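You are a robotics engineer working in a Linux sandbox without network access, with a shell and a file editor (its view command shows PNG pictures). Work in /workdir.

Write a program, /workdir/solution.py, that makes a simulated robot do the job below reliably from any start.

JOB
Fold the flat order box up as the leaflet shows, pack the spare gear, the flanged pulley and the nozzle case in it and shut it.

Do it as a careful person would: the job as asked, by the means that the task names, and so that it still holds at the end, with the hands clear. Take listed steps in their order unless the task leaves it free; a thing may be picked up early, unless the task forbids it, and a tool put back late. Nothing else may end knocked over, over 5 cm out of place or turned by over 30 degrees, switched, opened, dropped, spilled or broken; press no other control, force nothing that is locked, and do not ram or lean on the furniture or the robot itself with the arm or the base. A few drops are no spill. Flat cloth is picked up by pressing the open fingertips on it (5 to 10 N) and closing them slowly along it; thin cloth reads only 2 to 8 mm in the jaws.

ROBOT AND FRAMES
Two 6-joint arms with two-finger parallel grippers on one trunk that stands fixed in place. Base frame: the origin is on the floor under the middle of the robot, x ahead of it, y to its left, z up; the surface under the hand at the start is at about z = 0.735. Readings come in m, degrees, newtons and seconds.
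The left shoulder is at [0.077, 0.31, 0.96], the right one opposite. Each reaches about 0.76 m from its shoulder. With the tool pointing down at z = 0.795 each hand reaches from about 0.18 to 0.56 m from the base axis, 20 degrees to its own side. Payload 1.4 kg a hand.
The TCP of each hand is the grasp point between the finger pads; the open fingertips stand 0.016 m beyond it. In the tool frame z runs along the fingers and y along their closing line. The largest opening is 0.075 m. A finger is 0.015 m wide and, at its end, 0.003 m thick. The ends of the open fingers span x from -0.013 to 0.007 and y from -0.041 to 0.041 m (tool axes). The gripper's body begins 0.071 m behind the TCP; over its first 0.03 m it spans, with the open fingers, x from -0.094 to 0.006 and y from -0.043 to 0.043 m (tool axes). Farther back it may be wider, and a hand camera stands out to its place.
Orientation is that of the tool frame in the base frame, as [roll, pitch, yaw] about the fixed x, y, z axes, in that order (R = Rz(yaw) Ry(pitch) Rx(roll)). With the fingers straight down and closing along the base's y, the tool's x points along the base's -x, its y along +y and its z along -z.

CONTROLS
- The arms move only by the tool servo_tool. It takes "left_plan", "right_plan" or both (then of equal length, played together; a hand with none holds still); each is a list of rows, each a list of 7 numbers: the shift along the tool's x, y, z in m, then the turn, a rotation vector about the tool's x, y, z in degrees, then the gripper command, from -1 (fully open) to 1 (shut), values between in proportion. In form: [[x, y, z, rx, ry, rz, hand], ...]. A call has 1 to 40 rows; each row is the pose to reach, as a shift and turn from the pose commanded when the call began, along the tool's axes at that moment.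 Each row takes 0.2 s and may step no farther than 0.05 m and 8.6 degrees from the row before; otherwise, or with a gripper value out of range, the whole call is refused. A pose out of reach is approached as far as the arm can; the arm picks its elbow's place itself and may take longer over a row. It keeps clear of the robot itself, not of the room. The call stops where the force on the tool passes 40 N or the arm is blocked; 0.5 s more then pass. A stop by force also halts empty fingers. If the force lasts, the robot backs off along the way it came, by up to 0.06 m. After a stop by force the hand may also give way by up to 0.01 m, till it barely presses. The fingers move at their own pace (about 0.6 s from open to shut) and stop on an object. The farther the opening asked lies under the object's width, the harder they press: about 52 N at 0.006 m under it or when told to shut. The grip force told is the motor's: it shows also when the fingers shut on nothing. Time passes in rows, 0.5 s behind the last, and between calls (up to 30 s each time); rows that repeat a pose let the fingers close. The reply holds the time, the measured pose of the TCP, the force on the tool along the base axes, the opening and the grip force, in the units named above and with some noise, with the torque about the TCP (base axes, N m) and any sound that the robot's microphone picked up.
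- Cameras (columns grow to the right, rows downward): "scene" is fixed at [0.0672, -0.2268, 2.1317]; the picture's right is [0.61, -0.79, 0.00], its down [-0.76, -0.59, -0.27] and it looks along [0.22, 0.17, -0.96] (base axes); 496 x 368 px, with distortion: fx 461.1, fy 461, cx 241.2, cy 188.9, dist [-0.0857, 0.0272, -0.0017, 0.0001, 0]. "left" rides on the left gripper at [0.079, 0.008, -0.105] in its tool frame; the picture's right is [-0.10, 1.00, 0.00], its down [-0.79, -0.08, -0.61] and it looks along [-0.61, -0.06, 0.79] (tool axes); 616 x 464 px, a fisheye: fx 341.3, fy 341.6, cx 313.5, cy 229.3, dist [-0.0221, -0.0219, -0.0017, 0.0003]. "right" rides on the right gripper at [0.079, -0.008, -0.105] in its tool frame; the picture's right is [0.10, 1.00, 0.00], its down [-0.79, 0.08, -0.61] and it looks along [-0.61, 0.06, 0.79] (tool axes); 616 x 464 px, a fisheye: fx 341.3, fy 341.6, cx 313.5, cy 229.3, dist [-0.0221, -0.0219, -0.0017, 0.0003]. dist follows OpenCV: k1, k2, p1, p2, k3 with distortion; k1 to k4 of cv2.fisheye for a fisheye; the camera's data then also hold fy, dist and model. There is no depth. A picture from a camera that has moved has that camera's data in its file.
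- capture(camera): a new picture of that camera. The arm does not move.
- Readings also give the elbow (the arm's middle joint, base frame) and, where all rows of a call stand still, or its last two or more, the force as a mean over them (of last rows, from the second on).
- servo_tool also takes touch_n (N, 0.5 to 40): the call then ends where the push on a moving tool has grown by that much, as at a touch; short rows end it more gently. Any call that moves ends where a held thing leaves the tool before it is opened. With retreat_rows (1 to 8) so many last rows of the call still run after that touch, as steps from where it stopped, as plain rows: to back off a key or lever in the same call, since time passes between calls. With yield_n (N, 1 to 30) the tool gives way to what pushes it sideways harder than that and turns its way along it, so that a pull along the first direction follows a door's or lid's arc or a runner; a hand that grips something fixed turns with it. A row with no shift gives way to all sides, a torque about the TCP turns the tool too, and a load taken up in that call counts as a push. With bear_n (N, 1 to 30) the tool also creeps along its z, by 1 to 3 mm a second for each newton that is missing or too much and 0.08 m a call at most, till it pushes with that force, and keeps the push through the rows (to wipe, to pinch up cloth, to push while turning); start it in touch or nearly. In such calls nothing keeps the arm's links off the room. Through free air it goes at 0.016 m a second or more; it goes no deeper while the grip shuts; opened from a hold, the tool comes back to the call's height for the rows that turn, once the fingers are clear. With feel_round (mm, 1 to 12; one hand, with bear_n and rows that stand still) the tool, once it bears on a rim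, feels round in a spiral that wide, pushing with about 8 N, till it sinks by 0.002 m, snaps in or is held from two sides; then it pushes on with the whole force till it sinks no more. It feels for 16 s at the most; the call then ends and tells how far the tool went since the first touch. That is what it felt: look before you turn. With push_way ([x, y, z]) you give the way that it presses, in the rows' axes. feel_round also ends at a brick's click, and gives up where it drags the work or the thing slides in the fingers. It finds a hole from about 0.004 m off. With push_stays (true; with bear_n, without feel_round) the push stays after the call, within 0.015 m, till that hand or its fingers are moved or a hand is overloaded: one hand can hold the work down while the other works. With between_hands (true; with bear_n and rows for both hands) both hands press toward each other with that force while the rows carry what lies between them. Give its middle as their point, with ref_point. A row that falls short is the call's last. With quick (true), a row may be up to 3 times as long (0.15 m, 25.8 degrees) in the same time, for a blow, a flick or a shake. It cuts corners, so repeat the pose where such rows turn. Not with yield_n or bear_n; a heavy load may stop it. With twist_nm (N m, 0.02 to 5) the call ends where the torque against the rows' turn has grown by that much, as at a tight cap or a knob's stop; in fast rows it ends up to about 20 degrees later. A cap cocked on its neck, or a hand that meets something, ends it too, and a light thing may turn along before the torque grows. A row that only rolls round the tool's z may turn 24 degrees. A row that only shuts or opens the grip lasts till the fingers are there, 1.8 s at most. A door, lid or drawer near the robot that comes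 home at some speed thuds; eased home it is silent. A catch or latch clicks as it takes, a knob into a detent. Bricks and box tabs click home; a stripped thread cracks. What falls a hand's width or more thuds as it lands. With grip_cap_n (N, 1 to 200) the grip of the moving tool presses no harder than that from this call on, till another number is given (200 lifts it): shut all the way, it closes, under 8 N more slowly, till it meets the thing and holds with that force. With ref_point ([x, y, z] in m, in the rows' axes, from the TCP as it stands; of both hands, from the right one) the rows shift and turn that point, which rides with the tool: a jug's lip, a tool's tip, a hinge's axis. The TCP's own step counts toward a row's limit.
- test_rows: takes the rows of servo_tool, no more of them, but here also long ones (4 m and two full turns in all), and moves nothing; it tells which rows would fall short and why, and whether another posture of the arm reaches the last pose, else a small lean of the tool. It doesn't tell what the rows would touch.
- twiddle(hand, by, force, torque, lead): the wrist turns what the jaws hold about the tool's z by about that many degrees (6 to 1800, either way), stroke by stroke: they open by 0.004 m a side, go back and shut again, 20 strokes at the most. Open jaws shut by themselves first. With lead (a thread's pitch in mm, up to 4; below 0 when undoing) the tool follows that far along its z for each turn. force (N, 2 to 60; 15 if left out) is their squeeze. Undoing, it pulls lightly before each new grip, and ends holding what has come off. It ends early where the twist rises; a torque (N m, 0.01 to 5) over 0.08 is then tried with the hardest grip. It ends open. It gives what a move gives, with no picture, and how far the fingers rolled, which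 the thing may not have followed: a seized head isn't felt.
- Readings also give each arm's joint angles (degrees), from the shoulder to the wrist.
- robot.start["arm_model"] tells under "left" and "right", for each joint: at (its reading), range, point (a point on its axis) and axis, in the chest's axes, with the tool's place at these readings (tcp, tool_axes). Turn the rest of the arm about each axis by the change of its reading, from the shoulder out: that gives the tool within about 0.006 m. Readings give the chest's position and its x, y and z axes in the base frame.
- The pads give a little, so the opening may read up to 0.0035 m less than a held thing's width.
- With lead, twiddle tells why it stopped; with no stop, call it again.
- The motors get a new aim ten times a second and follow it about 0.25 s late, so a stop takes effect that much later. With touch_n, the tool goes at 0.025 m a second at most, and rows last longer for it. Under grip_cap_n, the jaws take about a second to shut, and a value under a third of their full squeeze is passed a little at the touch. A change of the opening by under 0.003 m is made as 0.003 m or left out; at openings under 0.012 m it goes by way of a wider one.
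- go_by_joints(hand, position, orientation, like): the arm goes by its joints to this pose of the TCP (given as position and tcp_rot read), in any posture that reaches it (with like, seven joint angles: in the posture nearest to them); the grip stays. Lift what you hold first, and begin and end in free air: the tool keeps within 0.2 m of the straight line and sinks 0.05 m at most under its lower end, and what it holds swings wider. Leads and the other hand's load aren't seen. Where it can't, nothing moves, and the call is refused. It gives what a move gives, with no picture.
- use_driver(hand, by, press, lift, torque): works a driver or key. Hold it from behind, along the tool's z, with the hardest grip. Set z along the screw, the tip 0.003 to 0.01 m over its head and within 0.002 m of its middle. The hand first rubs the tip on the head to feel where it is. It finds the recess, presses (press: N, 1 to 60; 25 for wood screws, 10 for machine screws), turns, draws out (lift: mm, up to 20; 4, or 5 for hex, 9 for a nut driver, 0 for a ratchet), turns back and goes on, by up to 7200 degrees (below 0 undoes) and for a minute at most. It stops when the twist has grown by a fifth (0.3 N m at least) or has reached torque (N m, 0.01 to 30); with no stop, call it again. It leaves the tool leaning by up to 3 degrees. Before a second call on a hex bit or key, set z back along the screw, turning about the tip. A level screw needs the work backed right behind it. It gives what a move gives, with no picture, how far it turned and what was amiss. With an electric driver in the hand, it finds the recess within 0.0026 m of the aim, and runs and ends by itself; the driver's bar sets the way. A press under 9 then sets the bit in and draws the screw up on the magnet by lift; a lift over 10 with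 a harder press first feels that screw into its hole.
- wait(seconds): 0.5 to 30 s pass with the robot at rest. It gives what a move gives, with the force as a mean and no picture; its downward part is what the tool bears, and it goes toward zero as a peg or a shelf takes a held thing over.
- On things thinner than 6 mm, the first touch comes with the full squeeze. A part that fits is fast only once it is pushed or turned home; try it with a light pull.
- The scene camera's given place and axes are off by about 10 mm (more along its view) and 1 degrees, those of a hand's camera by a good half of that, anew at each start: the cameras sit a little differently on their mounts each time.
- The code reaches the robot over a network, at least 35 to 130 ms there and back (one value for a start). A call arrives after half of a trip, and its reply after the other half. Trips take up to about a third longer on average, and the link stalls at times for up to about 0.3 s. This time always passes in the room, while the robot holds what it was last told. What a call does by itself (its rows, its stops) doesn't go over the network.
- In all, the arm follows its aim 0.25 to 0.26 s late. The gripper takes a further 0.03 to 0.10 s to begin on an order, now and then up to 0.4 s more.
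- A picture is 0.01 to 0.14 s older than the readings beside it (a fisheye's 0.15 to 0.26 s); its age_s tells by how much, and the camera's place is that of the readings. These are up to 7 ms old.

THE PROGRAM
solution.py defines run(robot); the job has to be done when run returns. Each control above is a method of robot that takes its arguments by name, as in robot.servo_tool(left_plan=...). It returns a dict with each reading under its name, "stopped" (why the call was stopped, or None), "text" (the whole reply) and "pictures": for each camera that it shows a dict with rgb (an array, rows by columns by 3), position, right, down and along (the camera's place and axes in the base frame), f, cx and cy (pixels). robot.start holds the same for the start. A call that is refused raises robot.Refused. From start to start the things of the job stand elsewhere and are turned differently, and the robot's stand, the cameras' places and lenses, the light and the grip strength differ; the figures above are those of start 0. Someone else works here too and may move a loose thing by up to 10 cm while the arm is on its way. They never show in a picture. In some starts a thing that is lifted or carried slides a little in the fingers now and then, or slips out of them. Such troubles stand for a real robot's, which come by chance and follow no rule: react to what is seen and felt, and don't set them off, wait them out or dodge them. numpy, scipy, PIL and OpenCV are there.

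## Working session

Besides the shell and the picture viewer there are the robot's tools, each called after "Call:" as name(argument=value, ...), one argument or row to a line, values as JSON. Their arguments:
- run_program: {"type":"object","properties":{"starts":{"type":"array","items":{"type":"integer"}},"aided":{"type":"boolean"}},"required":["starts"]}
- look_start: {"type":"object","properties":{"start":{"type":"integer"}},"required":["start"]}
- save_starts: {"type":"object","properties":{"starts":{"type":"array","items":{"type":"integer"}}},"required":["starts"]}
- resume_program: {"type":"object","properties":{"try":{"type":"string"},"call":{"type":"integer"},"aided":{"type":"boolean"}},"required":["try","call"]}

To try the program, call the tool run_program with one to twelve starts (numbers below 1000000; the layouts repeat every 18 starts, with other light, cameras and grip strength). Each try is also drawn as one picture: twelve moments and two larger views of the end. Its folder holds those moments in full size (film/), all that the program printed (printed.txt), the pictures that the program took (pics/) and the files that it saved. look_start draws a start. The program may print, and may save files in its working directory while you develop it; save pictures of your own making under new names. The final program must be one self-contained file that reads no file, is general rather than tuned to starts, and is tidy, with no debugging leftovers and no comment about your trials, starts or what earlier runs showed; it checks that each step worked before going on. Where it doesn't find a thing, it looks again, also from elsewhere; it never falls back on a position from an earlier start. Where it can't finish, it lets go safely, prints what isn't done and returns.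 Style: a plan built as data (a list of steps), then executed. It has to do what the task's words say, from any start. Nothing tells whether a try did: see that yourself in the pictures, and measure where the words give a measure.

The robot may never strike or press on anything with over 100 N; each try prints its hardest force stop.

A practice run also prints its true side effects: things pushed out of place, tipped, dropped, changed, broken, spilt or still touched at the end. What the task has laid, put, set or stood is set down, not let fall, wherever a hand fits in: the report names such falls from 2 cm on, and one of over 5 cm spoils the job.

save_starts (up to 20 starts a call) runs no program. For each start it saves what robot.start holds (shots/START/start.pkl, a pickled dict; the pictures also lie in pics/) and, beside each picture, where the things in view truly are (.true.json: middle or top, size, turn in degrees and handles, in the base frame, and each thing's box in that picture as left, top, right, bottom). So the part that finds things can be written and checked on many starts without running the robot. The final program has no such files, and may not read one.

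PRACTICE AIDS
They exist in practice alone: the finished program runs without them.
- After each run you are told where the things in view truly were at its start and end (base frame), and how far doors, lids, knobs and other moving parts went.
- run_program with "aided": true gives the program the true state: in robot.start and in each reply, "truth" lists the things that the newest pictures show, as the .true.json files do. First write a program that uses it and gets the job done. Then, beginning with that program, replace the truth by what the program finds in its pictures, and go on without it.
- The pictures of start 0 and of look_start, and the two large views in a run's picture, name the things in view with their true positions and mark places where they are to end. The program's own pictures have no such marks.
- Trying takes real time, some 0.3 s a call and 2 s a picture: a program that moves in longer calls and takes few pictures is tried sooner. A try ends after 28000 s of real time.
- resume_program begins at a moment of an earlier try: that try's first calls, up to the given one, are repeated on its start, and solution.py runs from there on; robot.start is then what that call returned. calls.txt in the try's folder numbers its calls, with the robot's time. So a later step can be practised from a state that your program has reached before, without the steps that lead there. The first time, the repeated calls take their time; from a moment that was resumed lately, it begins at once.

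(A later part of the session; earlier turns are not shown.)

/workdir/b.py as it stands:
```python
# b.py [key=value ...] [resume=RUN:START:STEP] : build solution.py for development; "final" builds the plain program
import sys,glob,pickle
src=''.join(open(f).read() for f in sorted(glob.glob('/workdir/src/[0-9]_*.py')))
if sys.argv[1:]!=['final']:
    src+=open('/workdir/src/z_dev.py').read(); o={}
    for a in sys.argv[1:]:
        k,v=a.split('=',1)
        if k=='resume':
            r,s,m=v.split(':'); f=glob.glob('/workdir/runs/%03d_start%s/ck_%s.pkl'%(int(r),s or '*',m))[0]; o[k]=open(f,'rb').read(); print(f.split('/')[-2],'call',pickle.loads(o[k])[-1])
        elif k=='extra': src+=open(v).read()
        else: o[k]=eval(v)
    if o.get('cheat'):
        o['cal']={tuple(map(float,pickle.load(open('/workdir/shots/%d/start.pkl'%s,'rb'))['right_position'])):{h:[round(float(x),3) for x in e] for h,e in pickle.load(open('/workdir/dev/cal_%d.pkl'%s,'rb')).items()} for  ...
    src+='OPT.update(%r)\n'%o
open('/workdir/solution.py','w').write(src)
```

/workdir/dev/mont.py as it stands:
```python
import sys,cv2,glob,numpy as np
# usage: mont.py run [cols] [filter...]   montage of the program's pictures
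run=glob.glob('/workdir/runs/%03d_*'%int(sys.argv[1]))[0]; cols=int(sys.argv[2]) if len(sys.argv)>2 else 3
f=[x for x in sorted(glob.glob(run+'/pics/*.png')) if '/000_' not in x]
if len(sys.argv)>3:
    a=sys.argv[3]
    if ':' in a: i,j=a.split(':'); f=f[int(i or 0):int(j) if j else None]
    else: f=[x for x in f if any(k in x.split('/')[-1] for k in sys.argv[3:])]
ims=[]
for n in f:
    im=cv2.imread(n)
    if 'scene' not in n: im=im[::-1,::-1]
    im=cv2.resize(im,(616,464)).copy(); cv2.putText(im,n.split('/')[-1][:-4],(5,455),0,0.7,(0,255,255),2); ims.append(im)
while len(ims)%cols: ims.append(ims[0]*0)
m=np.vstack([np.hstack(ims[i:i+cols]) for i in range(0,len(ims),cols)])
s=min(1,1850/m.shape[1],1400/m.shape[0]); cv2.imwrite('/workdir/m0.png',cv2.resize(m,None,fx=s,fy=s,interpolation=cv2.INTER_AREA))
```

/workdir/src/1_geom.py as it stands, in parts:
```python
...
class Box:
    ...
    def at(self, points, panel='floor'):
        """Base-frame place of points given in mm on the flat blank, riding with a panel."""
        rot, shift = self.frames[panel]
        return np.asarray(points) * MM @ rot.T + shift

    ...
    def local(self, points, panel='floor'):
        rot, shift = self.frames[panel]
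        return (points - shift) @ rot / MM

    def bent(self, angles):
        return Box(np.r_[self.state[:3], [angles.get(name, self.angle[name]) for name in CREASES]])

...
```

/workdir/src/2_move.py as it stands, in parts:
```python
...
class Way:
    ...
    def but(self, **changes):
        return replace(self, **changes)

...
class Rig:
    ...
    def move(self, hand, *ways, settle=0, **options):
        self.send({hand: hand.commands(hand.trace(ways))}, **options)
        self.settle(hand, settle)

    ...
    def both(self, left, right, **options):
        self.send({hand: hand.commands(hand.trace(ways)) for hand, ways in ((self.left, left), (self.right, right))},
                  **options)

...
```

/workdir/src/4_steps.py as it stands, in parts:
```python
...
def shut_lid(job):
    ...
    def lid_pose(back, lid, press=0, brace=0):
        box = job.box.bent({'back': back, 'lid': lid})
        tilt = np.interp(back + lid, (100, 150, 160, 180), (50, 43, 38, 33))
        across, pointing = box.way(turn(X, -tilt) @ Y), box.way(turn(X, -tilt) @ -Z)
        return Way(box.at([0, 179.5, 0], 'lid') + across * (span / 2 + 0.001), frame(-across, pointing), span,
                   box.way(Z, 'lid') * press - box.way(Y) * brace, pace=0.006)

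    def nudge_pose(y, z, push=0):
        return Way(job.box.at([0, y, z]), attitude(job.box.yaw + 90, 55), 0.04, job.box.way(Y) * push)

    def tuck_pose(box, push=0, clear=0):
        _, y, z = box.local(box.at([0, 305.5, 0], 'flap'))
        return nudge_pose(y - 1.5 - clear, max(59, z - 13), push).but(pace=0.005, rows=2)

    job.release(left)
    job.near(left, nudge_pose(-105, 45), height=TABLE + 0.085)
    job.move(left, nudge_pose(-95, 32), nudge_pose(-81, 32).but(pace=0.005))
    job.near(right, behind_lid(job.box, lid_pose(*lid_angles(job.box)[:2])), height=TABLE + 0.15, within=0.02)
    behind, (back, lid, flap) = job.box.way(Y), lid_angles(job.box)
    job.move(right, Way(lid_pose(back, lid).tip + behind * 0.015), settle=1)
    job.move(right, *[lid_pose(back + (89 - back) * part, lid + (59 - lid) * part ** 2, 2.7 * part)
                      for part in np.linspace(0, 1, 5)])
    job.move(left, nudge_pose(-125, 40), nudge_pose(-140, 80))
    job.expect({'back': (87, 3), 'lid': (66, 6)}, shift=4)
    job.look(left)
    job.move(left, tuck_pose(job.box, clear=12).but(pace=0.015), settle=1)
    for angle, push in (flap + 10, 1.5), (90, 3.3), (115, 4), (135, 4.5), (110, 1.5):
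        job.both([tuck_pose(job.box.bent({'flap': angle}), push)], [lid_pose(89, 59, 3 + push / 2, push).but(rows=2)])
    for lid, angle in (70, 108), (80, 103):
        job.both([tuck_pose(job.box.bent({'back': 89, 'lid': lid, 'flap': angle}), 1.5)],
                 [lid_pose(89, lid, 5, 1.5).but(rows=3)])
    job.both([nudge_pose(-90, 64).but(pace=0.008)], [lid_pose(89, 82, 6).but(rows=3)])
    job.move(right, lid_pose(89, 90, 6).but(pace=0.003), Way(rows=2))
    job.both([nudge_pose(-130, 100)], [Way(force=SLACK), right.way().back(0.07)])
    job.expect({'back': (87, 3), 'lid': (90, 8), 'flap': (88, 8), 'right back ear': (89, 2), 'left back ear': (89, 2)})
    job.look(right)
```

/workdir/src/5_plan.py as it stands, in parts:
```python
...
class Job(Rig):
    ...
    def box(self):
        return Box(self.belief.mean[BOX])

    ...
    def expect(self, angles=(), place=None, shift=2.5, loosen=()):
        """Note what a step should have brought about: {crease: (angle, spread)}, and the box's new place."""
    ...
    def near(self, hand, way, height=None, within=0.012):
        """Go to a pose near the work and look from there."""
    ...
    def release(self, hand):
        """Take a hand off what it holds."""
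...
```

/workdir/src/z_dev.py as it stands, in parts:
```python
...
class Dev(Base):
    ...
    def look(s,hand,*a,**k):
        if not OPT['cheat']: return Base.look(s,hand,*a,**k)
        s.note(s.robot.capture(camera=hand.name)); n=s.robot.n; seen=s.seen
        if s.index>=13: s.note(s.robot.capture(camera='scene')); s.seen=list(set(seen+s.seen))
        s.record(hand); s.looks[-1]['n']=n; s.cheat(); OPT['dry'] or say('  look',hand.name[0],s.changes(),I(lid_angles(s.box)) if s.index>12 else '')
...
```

```bash
cd /workdir; cat runs/076_start7/log.txt | sed -n '9,44p'
```

```text
     r 2,162,59 e -2,0,2 F 0,-2,1 w70 
     r 3,59,50 e -3,-2,6 F 0,-2,-2 w70 b=87 l=68 rbe=89 lbe=89 
     l 2,-139,77 e -2,-1,3 F 1,-2,3 w40 
  look l  89,65,58
     l 1,-97,77 e -1,-1,2 F -1,1,-1 w40 
     l -2,-97,78 e 2,-1,1 F 0,1,-1 w40 
     l -4,-82,74 e 4,0,0 F 0,3,-1 w40 b=89 fl=71 
     r 4,57,49 e -4,0,7 F 0,-2,0 w70 
     l -2,-66,66 e 2,-4,-2 F 0,2,0 w40 b=87 fl=96 
     r 4,54,49 e -4,3,6 F 0,-3,-1 w70 
     l 1,-50,61 e -1,-4,-2 F 0,3,-1 w40 b=85 l=72 fl=119 
     r 4,54,49 e -4,4,6 F 0,-4,-1 w70 
     l 1,-42,61 e -1,2,0 F -1,7,-3 w40 @400,-95,174 fl=128 
     r 4,54,50 e -4,4,5 F 0,-5,-1 w70 
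     l 0,-55,59 e 0,-3,1 F 1,0,1 w40 fl=111 
     r 4,54,50 e -4,3,5 F 0,-1,-1 w70 
     l 1,-61,55 e -1,1,4 F 1,0,2 w40 b=89 fl=107 
     r 4,51,49 e -4,3,-1 F 0,-4,-8 w70 
     l 0,-63,55 e 0,-1,4 F 1,-1,3 w40 b=90 l=68 
     r 4,49,49 e -4,3,-9 F 0,-6,-12 w70 
     l 1,-93,56 e -1,3,8 F 1,-1,2 w40 @401,-85,173 b=86 l=76 fl=71 
     r 3,44,47 e -3,9,-8 F -1,-1,-10 w70 
     r 4,42,45 e -4,10,-12 F -1,-1,-12 w70 l=79 fl=63 
     l 1,-131,96 e -1,1,4 F 0,-1,1 w40 b=64 l=52 fl=59 rbe=88 lbe=88 
     r 4,90,87 e -4,1,3 F 0,2,5 w70 
  look r  67,48,59
     r 95,366,219 e -2,1,-4 F 0,0,-3 w75 b=48 l=44 
     l 22,-71,61 e 1,-2,0 F 0,0,-1 w40 
  look l  50,41,59
     l -2,-71,21 e 2,-2,1 F -1,0,-2 w9 @401,-87,174 
     l 2,-59,21 e 2,2,1 F 1,0,-7 w9 @399,-96,174 
     l 29,-73,70 e 1,0,4 F 1,-1,2 w36 
     l 0,-103,43 e 0,-2,2 F 0,-1,2 w40 
  look l  49,39,59
     l 0,-80,32 e 0,-1,0 F 0,1,-1 w40 
     r 1,211,104 e -1,-2,1 F -1,0,2 w70 
```

```bash
cd /workdir; python3 - <<'E'
s=open('src/4_steps.py').read()
a=s.index("    def tuck_pose(box"); b=s.index("    job.release(left)\n    job.near(left, nudge_pose(-105")
s=s[:a]+'''    def tuck_pose(angles, out, push=0, clear=0):
        _, y, z = job.box.local(job.box.bent(angles).at([0, 266.3 + out, 0], 'flap'))
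        aside, under = (1.5, 13) if out > 39 else (4, 5.5)
        return nudge_pose(y - aside - clear, max(57, z - under), push).but(pace=0.005, rows=2)

'''+s[b:]
a=s.index("    job.move(left, tuck_pose(job.box, clear=12)"); b=s.index("    job.move(right, lid_pose(89, 90, 6)")
s=s[:a]+'''    job.move(left, tuck_pose({}, 39.2, clear=12).but(pace=0.015), settle=1)
    for angle, push in (flap + 10, 1.5), (90, 3), (115, 3.5), (135, 5), (105, 1), (65, 0):
        job.both([tuck_pose({'flap': angle}, 39.2, push)], [lid_pose(89, 59, 3 + push / 2, push).but(rows=2)])
    job.move(left, tuck_pose({'flap': 65}, 39.2, clear=15), tuck_pose({'flap': 68}, 24, clear=25).but(pace=0.015))
    job.expect({'flap': (72, 8)}, loosen={'back': 2, 'lid': 4})
    job.look(left)
    job.move(left, tuck_pose({}, 24, clear=8), settle=1)
    for angle, push in (90, 2), (110, 3.5):
        job.both([tuck_pose({'flap': angle}, 24, push)], [lid_pose(89, 60, 3, push).but(rows=2)])
    for lid, angle, press in (72, 108, 4), (78, 105, 6), (82, 104, 7):
        job.both([tuck_pose({'back': 89, 'lid': lid, 'flap': angle}, 23, 3)], [lid_pose(89, lid, press, 3).but(rows=3)])
    job.both([nudge_pose(-90, 62).but(pace=0.008)], [lid_pose(89, 84, 6).but(rows=3)])
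'''+s[b:]
open('src/4_steps.py','w').write(s)
E
python3 b.py cheat=1 verbose=1 resume=75:7:23
```

```text
075_start7 call 348
```

Call:
resume_program(
  try="075_start7",
  call=348,
  aided=true,
)

```text
start 7: the program ran to its end; ended at 755 s after 41 calls; force stops 0; side effects: none; picture: runs/077_start7/film.png
truly, at the start (base frame, m): flat order box middle [0.505, -0.191, 0.736], turned 164.0 degrees; spare gear middle [0.437, 0.154, 0.754], turned -96.0 degrees; flat order box inside top [0.505, -0.193, 0.738], turned 164.0 degrees; flanged pulley middle [0.52, 0.145, 0.754], turned -96.0 degrees; nozzle case middle [0.602, 0.135, 0.754], turned -92.0 degrees; flat order box right side middle [0.394, -0.16, 0.736], turned to 0.0 degrees (shut 90.0, open 0.0); order board middle [0.515, 0.145, 0.74], turned -96.0 degrees; flat order box right back ear middle [0.367, -0.256, 0.736], turned to 0.0 degrees (shut 90.0, open 0.0); flat order box right front ear middle [0.423, -0.061, 0.736], turned to -0.0 degrees (shut 90.0, open 0.0); flat order box right lid wing middle [0.349, -0.354, 0.736], turned to 0.0 degrees (shut 90.0, open 0.0); flat order box back wall middle [0.478, -0.288, 0.736], turned to -0.0 degrees (shut 90.0, open 0.0); flat order box front wall middle [0.533, -0.095, 0.736], turned to -0.0 degrees (shut 90.0, open 0.0); flat order box wall top middle [0.541, -0.068, 0.736], turned to -0.0 degrees (shut 90.0, open 0.0); flat order box inner wall middle [0.548, -0.042, 0.736], turned to 0.0 degrees (shut 90.0, open 0.0); flat order box lid middle [0.451, -0.38, 0.736], turned to 0.0 degrees (shut 90.0, open 0.0); flat order box left side middle [0.617, -0.223, 0.736], turned to 0.0 degrees (shut 90.0, open 0.0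)
truly, at the end (base frame, m): flat order box middle [0.398, -0.094, 0.736], turned 174.0 degrees; flat order box inside top [0.398, -0.096, 0.738], turned 174.0 degrees; order board middle [0.515, 0.145, 0.74], turned -96.0 degrees; flat order box wall top middle [0.406, -0.021, 0.785], turned to 90.2 degrees (shut 90.0, open 0.0); flat order box right back ear middle [0.326, -0.16, 0.761], turned to 89.5 degrees (shut 90.0, open 0.0); flat order box front wall middle [0.407, -0.018, 0.761], turned to 89.4 degrees (shut 90.0, open 0.0); flat order box inner wall middle [0.406, -0.025, 0.761], turned to 88.9 degrees (shut 90.0, open 0.0); flat order box back wall middle [0.39, -0.171, 0.761], turned to 87.6 degrees (shut 90.0, open 0.0); flat order box lid flap middle [0.405, -0.029, 0.758], turned to 84.6 degrees (shut 90.0, open 0.0); flat order box left back ear middle [0.455, -0.174, 0.761], turned to 89.5 degrees (shut 90.0, open 0.0); flat order box right side middle [0.307, -0.084, 0.761], turned to 89.7 degrees (shut 90.0, open 0.0); flat order box lid middle [0.398, -0.101, 0.781], turned to 95.1 degrees (shut 90.0, open 0.0); flat order box right lid wing middle [0.313, -0.09, 0.763], turned to 95.5 degrees (shut 90.0, open 0.0); flat order box left lid wing middle [0.483, -0.108, 0.763], turned to 94.1 degrees (shut 90.0, open 0.0); flat order box left side middle [0.489, -0.104, 0.761], turned to 89.7 degrees (shut 90.0, open 0.0)
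truly, parts that move: flat order box right side turns from 90 (shut) to 0 (open) degrees: 0 at the start, 0 to 89.7 on the way, 89.7 at the end; flat order box right back ear turns from 90 (shut) to 0 (open) degrees: 0 at the start, 0 to 90.4 on the way, 89.5 at the end; flat order box right front ear turns from 90 (shut) to 0 (open) degrees: -0 at the start, -0 to 89.6 on the way, 89.6 at the end; flat order box right lid wing turns from 90 (shut) to 0 (open) degrees: 0 at the start, 0 to 96.3 on the way, 95.5 at the end; flat order box back wall turns from 90 (shut) to 0 (open) degrees: -0 at the start, -0 to 89.2 on the way, 87.6 at the end; flat order box front wall turns from 90 (shut) to 0 (open) degrees: -0 at the start, -0 to 89.5 on the way, 89.4 at the end; flat order box wall top turns from 90 (shut) to 0 (open) degrees: -0 at the start, -0 to 91 on the way, 90.2 at the end; flat order box inner wall turns from 90 (shut) to 0 (open) degrees: 0 at the start, 0 to 89.6 on the way, 88.9 at the end
```

```bash
cd /workdir; cat runs/077_start7/log.txt | sed -n '22,50p'
```

```text
     r 4,53,50 e -4,5,5 F 0,-5,-1 w70 
     l -1,-60,57 e 1,-1,2 F 1,-1,1 w40 b=85 l=72 fl=102 
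     r 4,54,49 e -4,3,6 F 0,0,0 w70 
     l 2,-83,69 e -2,0,5 F 1,-2,2 w40 fl=68 
     r 3,55,49 e -3,2,6 F 0,0,-1 w70 
     l 1,-99,85 e -1,0,5 F 0,-1,2 w40 
  look l  87,70,68
     l 1,-82,82 e -1,0,1 F 0,1,-2 w40 
     l -1,-81,85 e 1,-1,-1 F 0,1,-2 w40 
     l -1,-64,79 e 1,-2,-1 F 0,3,-2 w40 fl=87 
     r 4,54,49 e -4,3,6 F 0,-2,-1 w70 
     l -3,-56,79 e 3,-2,-3 F 0,5,-2 w40 fl=105 
     r 4,55,49 e -4,3,6 F 0,-3,0 w70 
     l -2,-62,68 e 2,0,-1 F 0,3,-1 w40 l=81 fl=94 
     r 4,53,43 e -4,1,4 F 0,-4,-3 w70 
     l -3,-61,60 e 3,-4,-3 F 0,2,0 w40 b=87 l=88 fl=90 
     r 3,52,37 e -3,1,6 F 0,-4,-5 w70 
     l -1,-58,62 e 1,-8,-5 F 0,1,-1 w40 l=93 fl=86 
     r 3,50,31 e -3,2,8 F 0,-2,-4 w70 
     l 1,-88,60 e -1,-2,2 F 0,-1,1 w40 fl=85 
     r 2,51,30 e -2,1,7 F 0,0,-4 w70 
     r 3,51,30 e -3,2,2 F 0,0,-8 w70 l=95 
     l 2,-130,95 e -2,0,5 F 1,-2,2 w40 
     r 3,90,87 e -3,1,3 F 0,3,5 w70 
  look r  90,93,85
     l 107,-364,183 e 0,-1,2 F 0,0,2 w75 
     r 94,354,219 e -3,3,-4 F 0,0,0 w75 
LEFT [] 
```

```bash
cd /workdir; sed -i "s/for lid, angle, press in (72, 108, 4), (78, 105, 6), (82, 104, 7):/for lid, angle, press in (70, 110, 4), (76, 106, 5), (79, 104, 5.5):/; s/\[lid_pose(89, 84, 6).but(rows=3)\])/[lid_pose(89, 80, 5).but(rows=3)])/; s/job.move(right, lid_pose(89, 90, 6).but(pace=0.003), Way(rows=2))/job.move(right, lid_pose(89, 83, 5).but(pace=0.003), Way(rows=2))/" src/4_steps.py; python3 dev/mont.py 68 3 0:9
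```

```text
(no output)
```

View /workdir/m0.png

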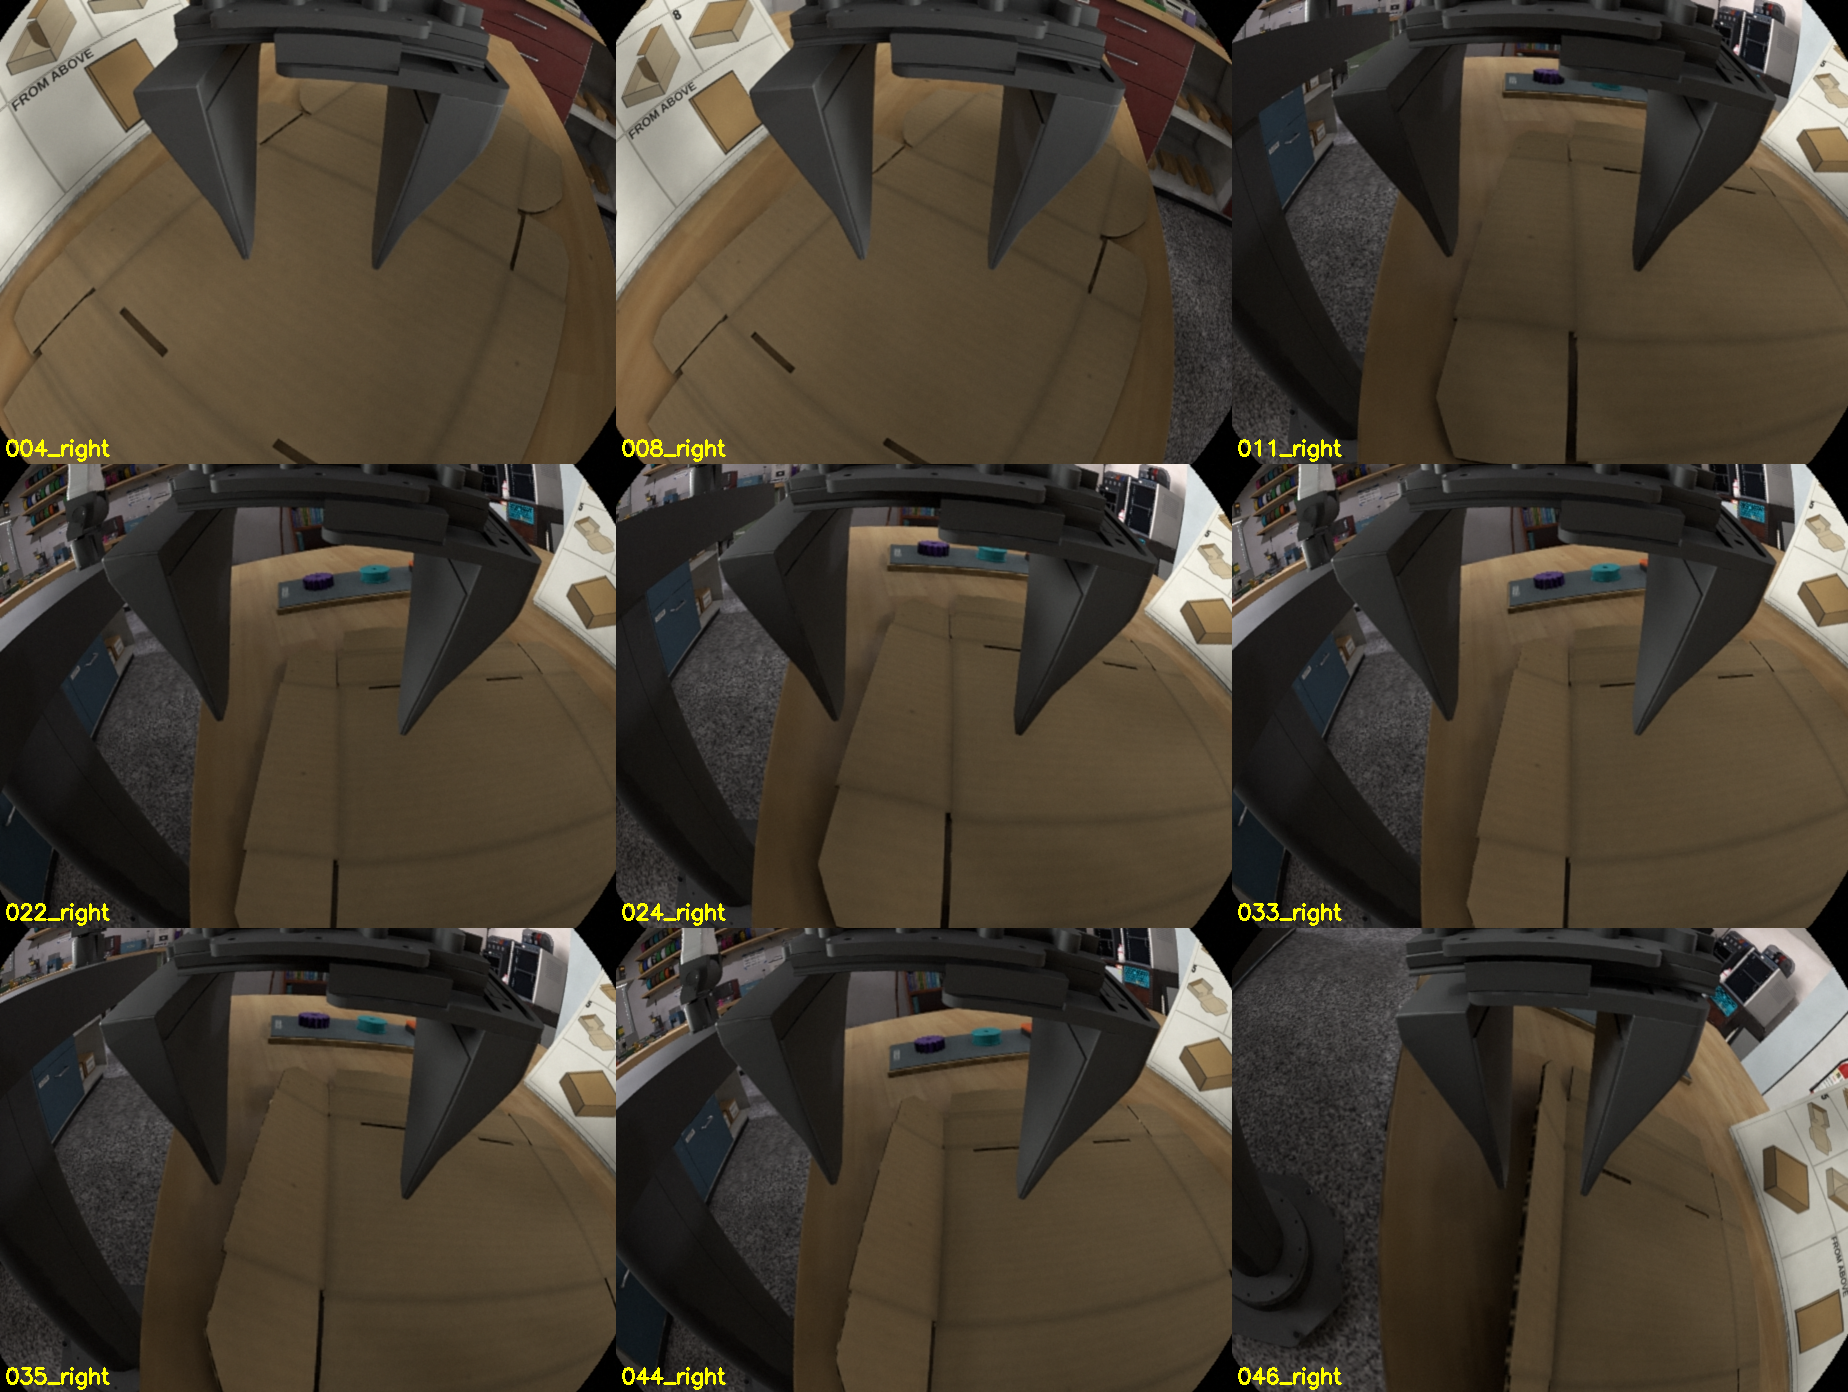

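```bash
cd /workdir; python3 dev/mont.py 68 4 16:32; cp m0.png m1.png; python3 dev/mont.py 68 4 32:51
```

```text
(no output)
```

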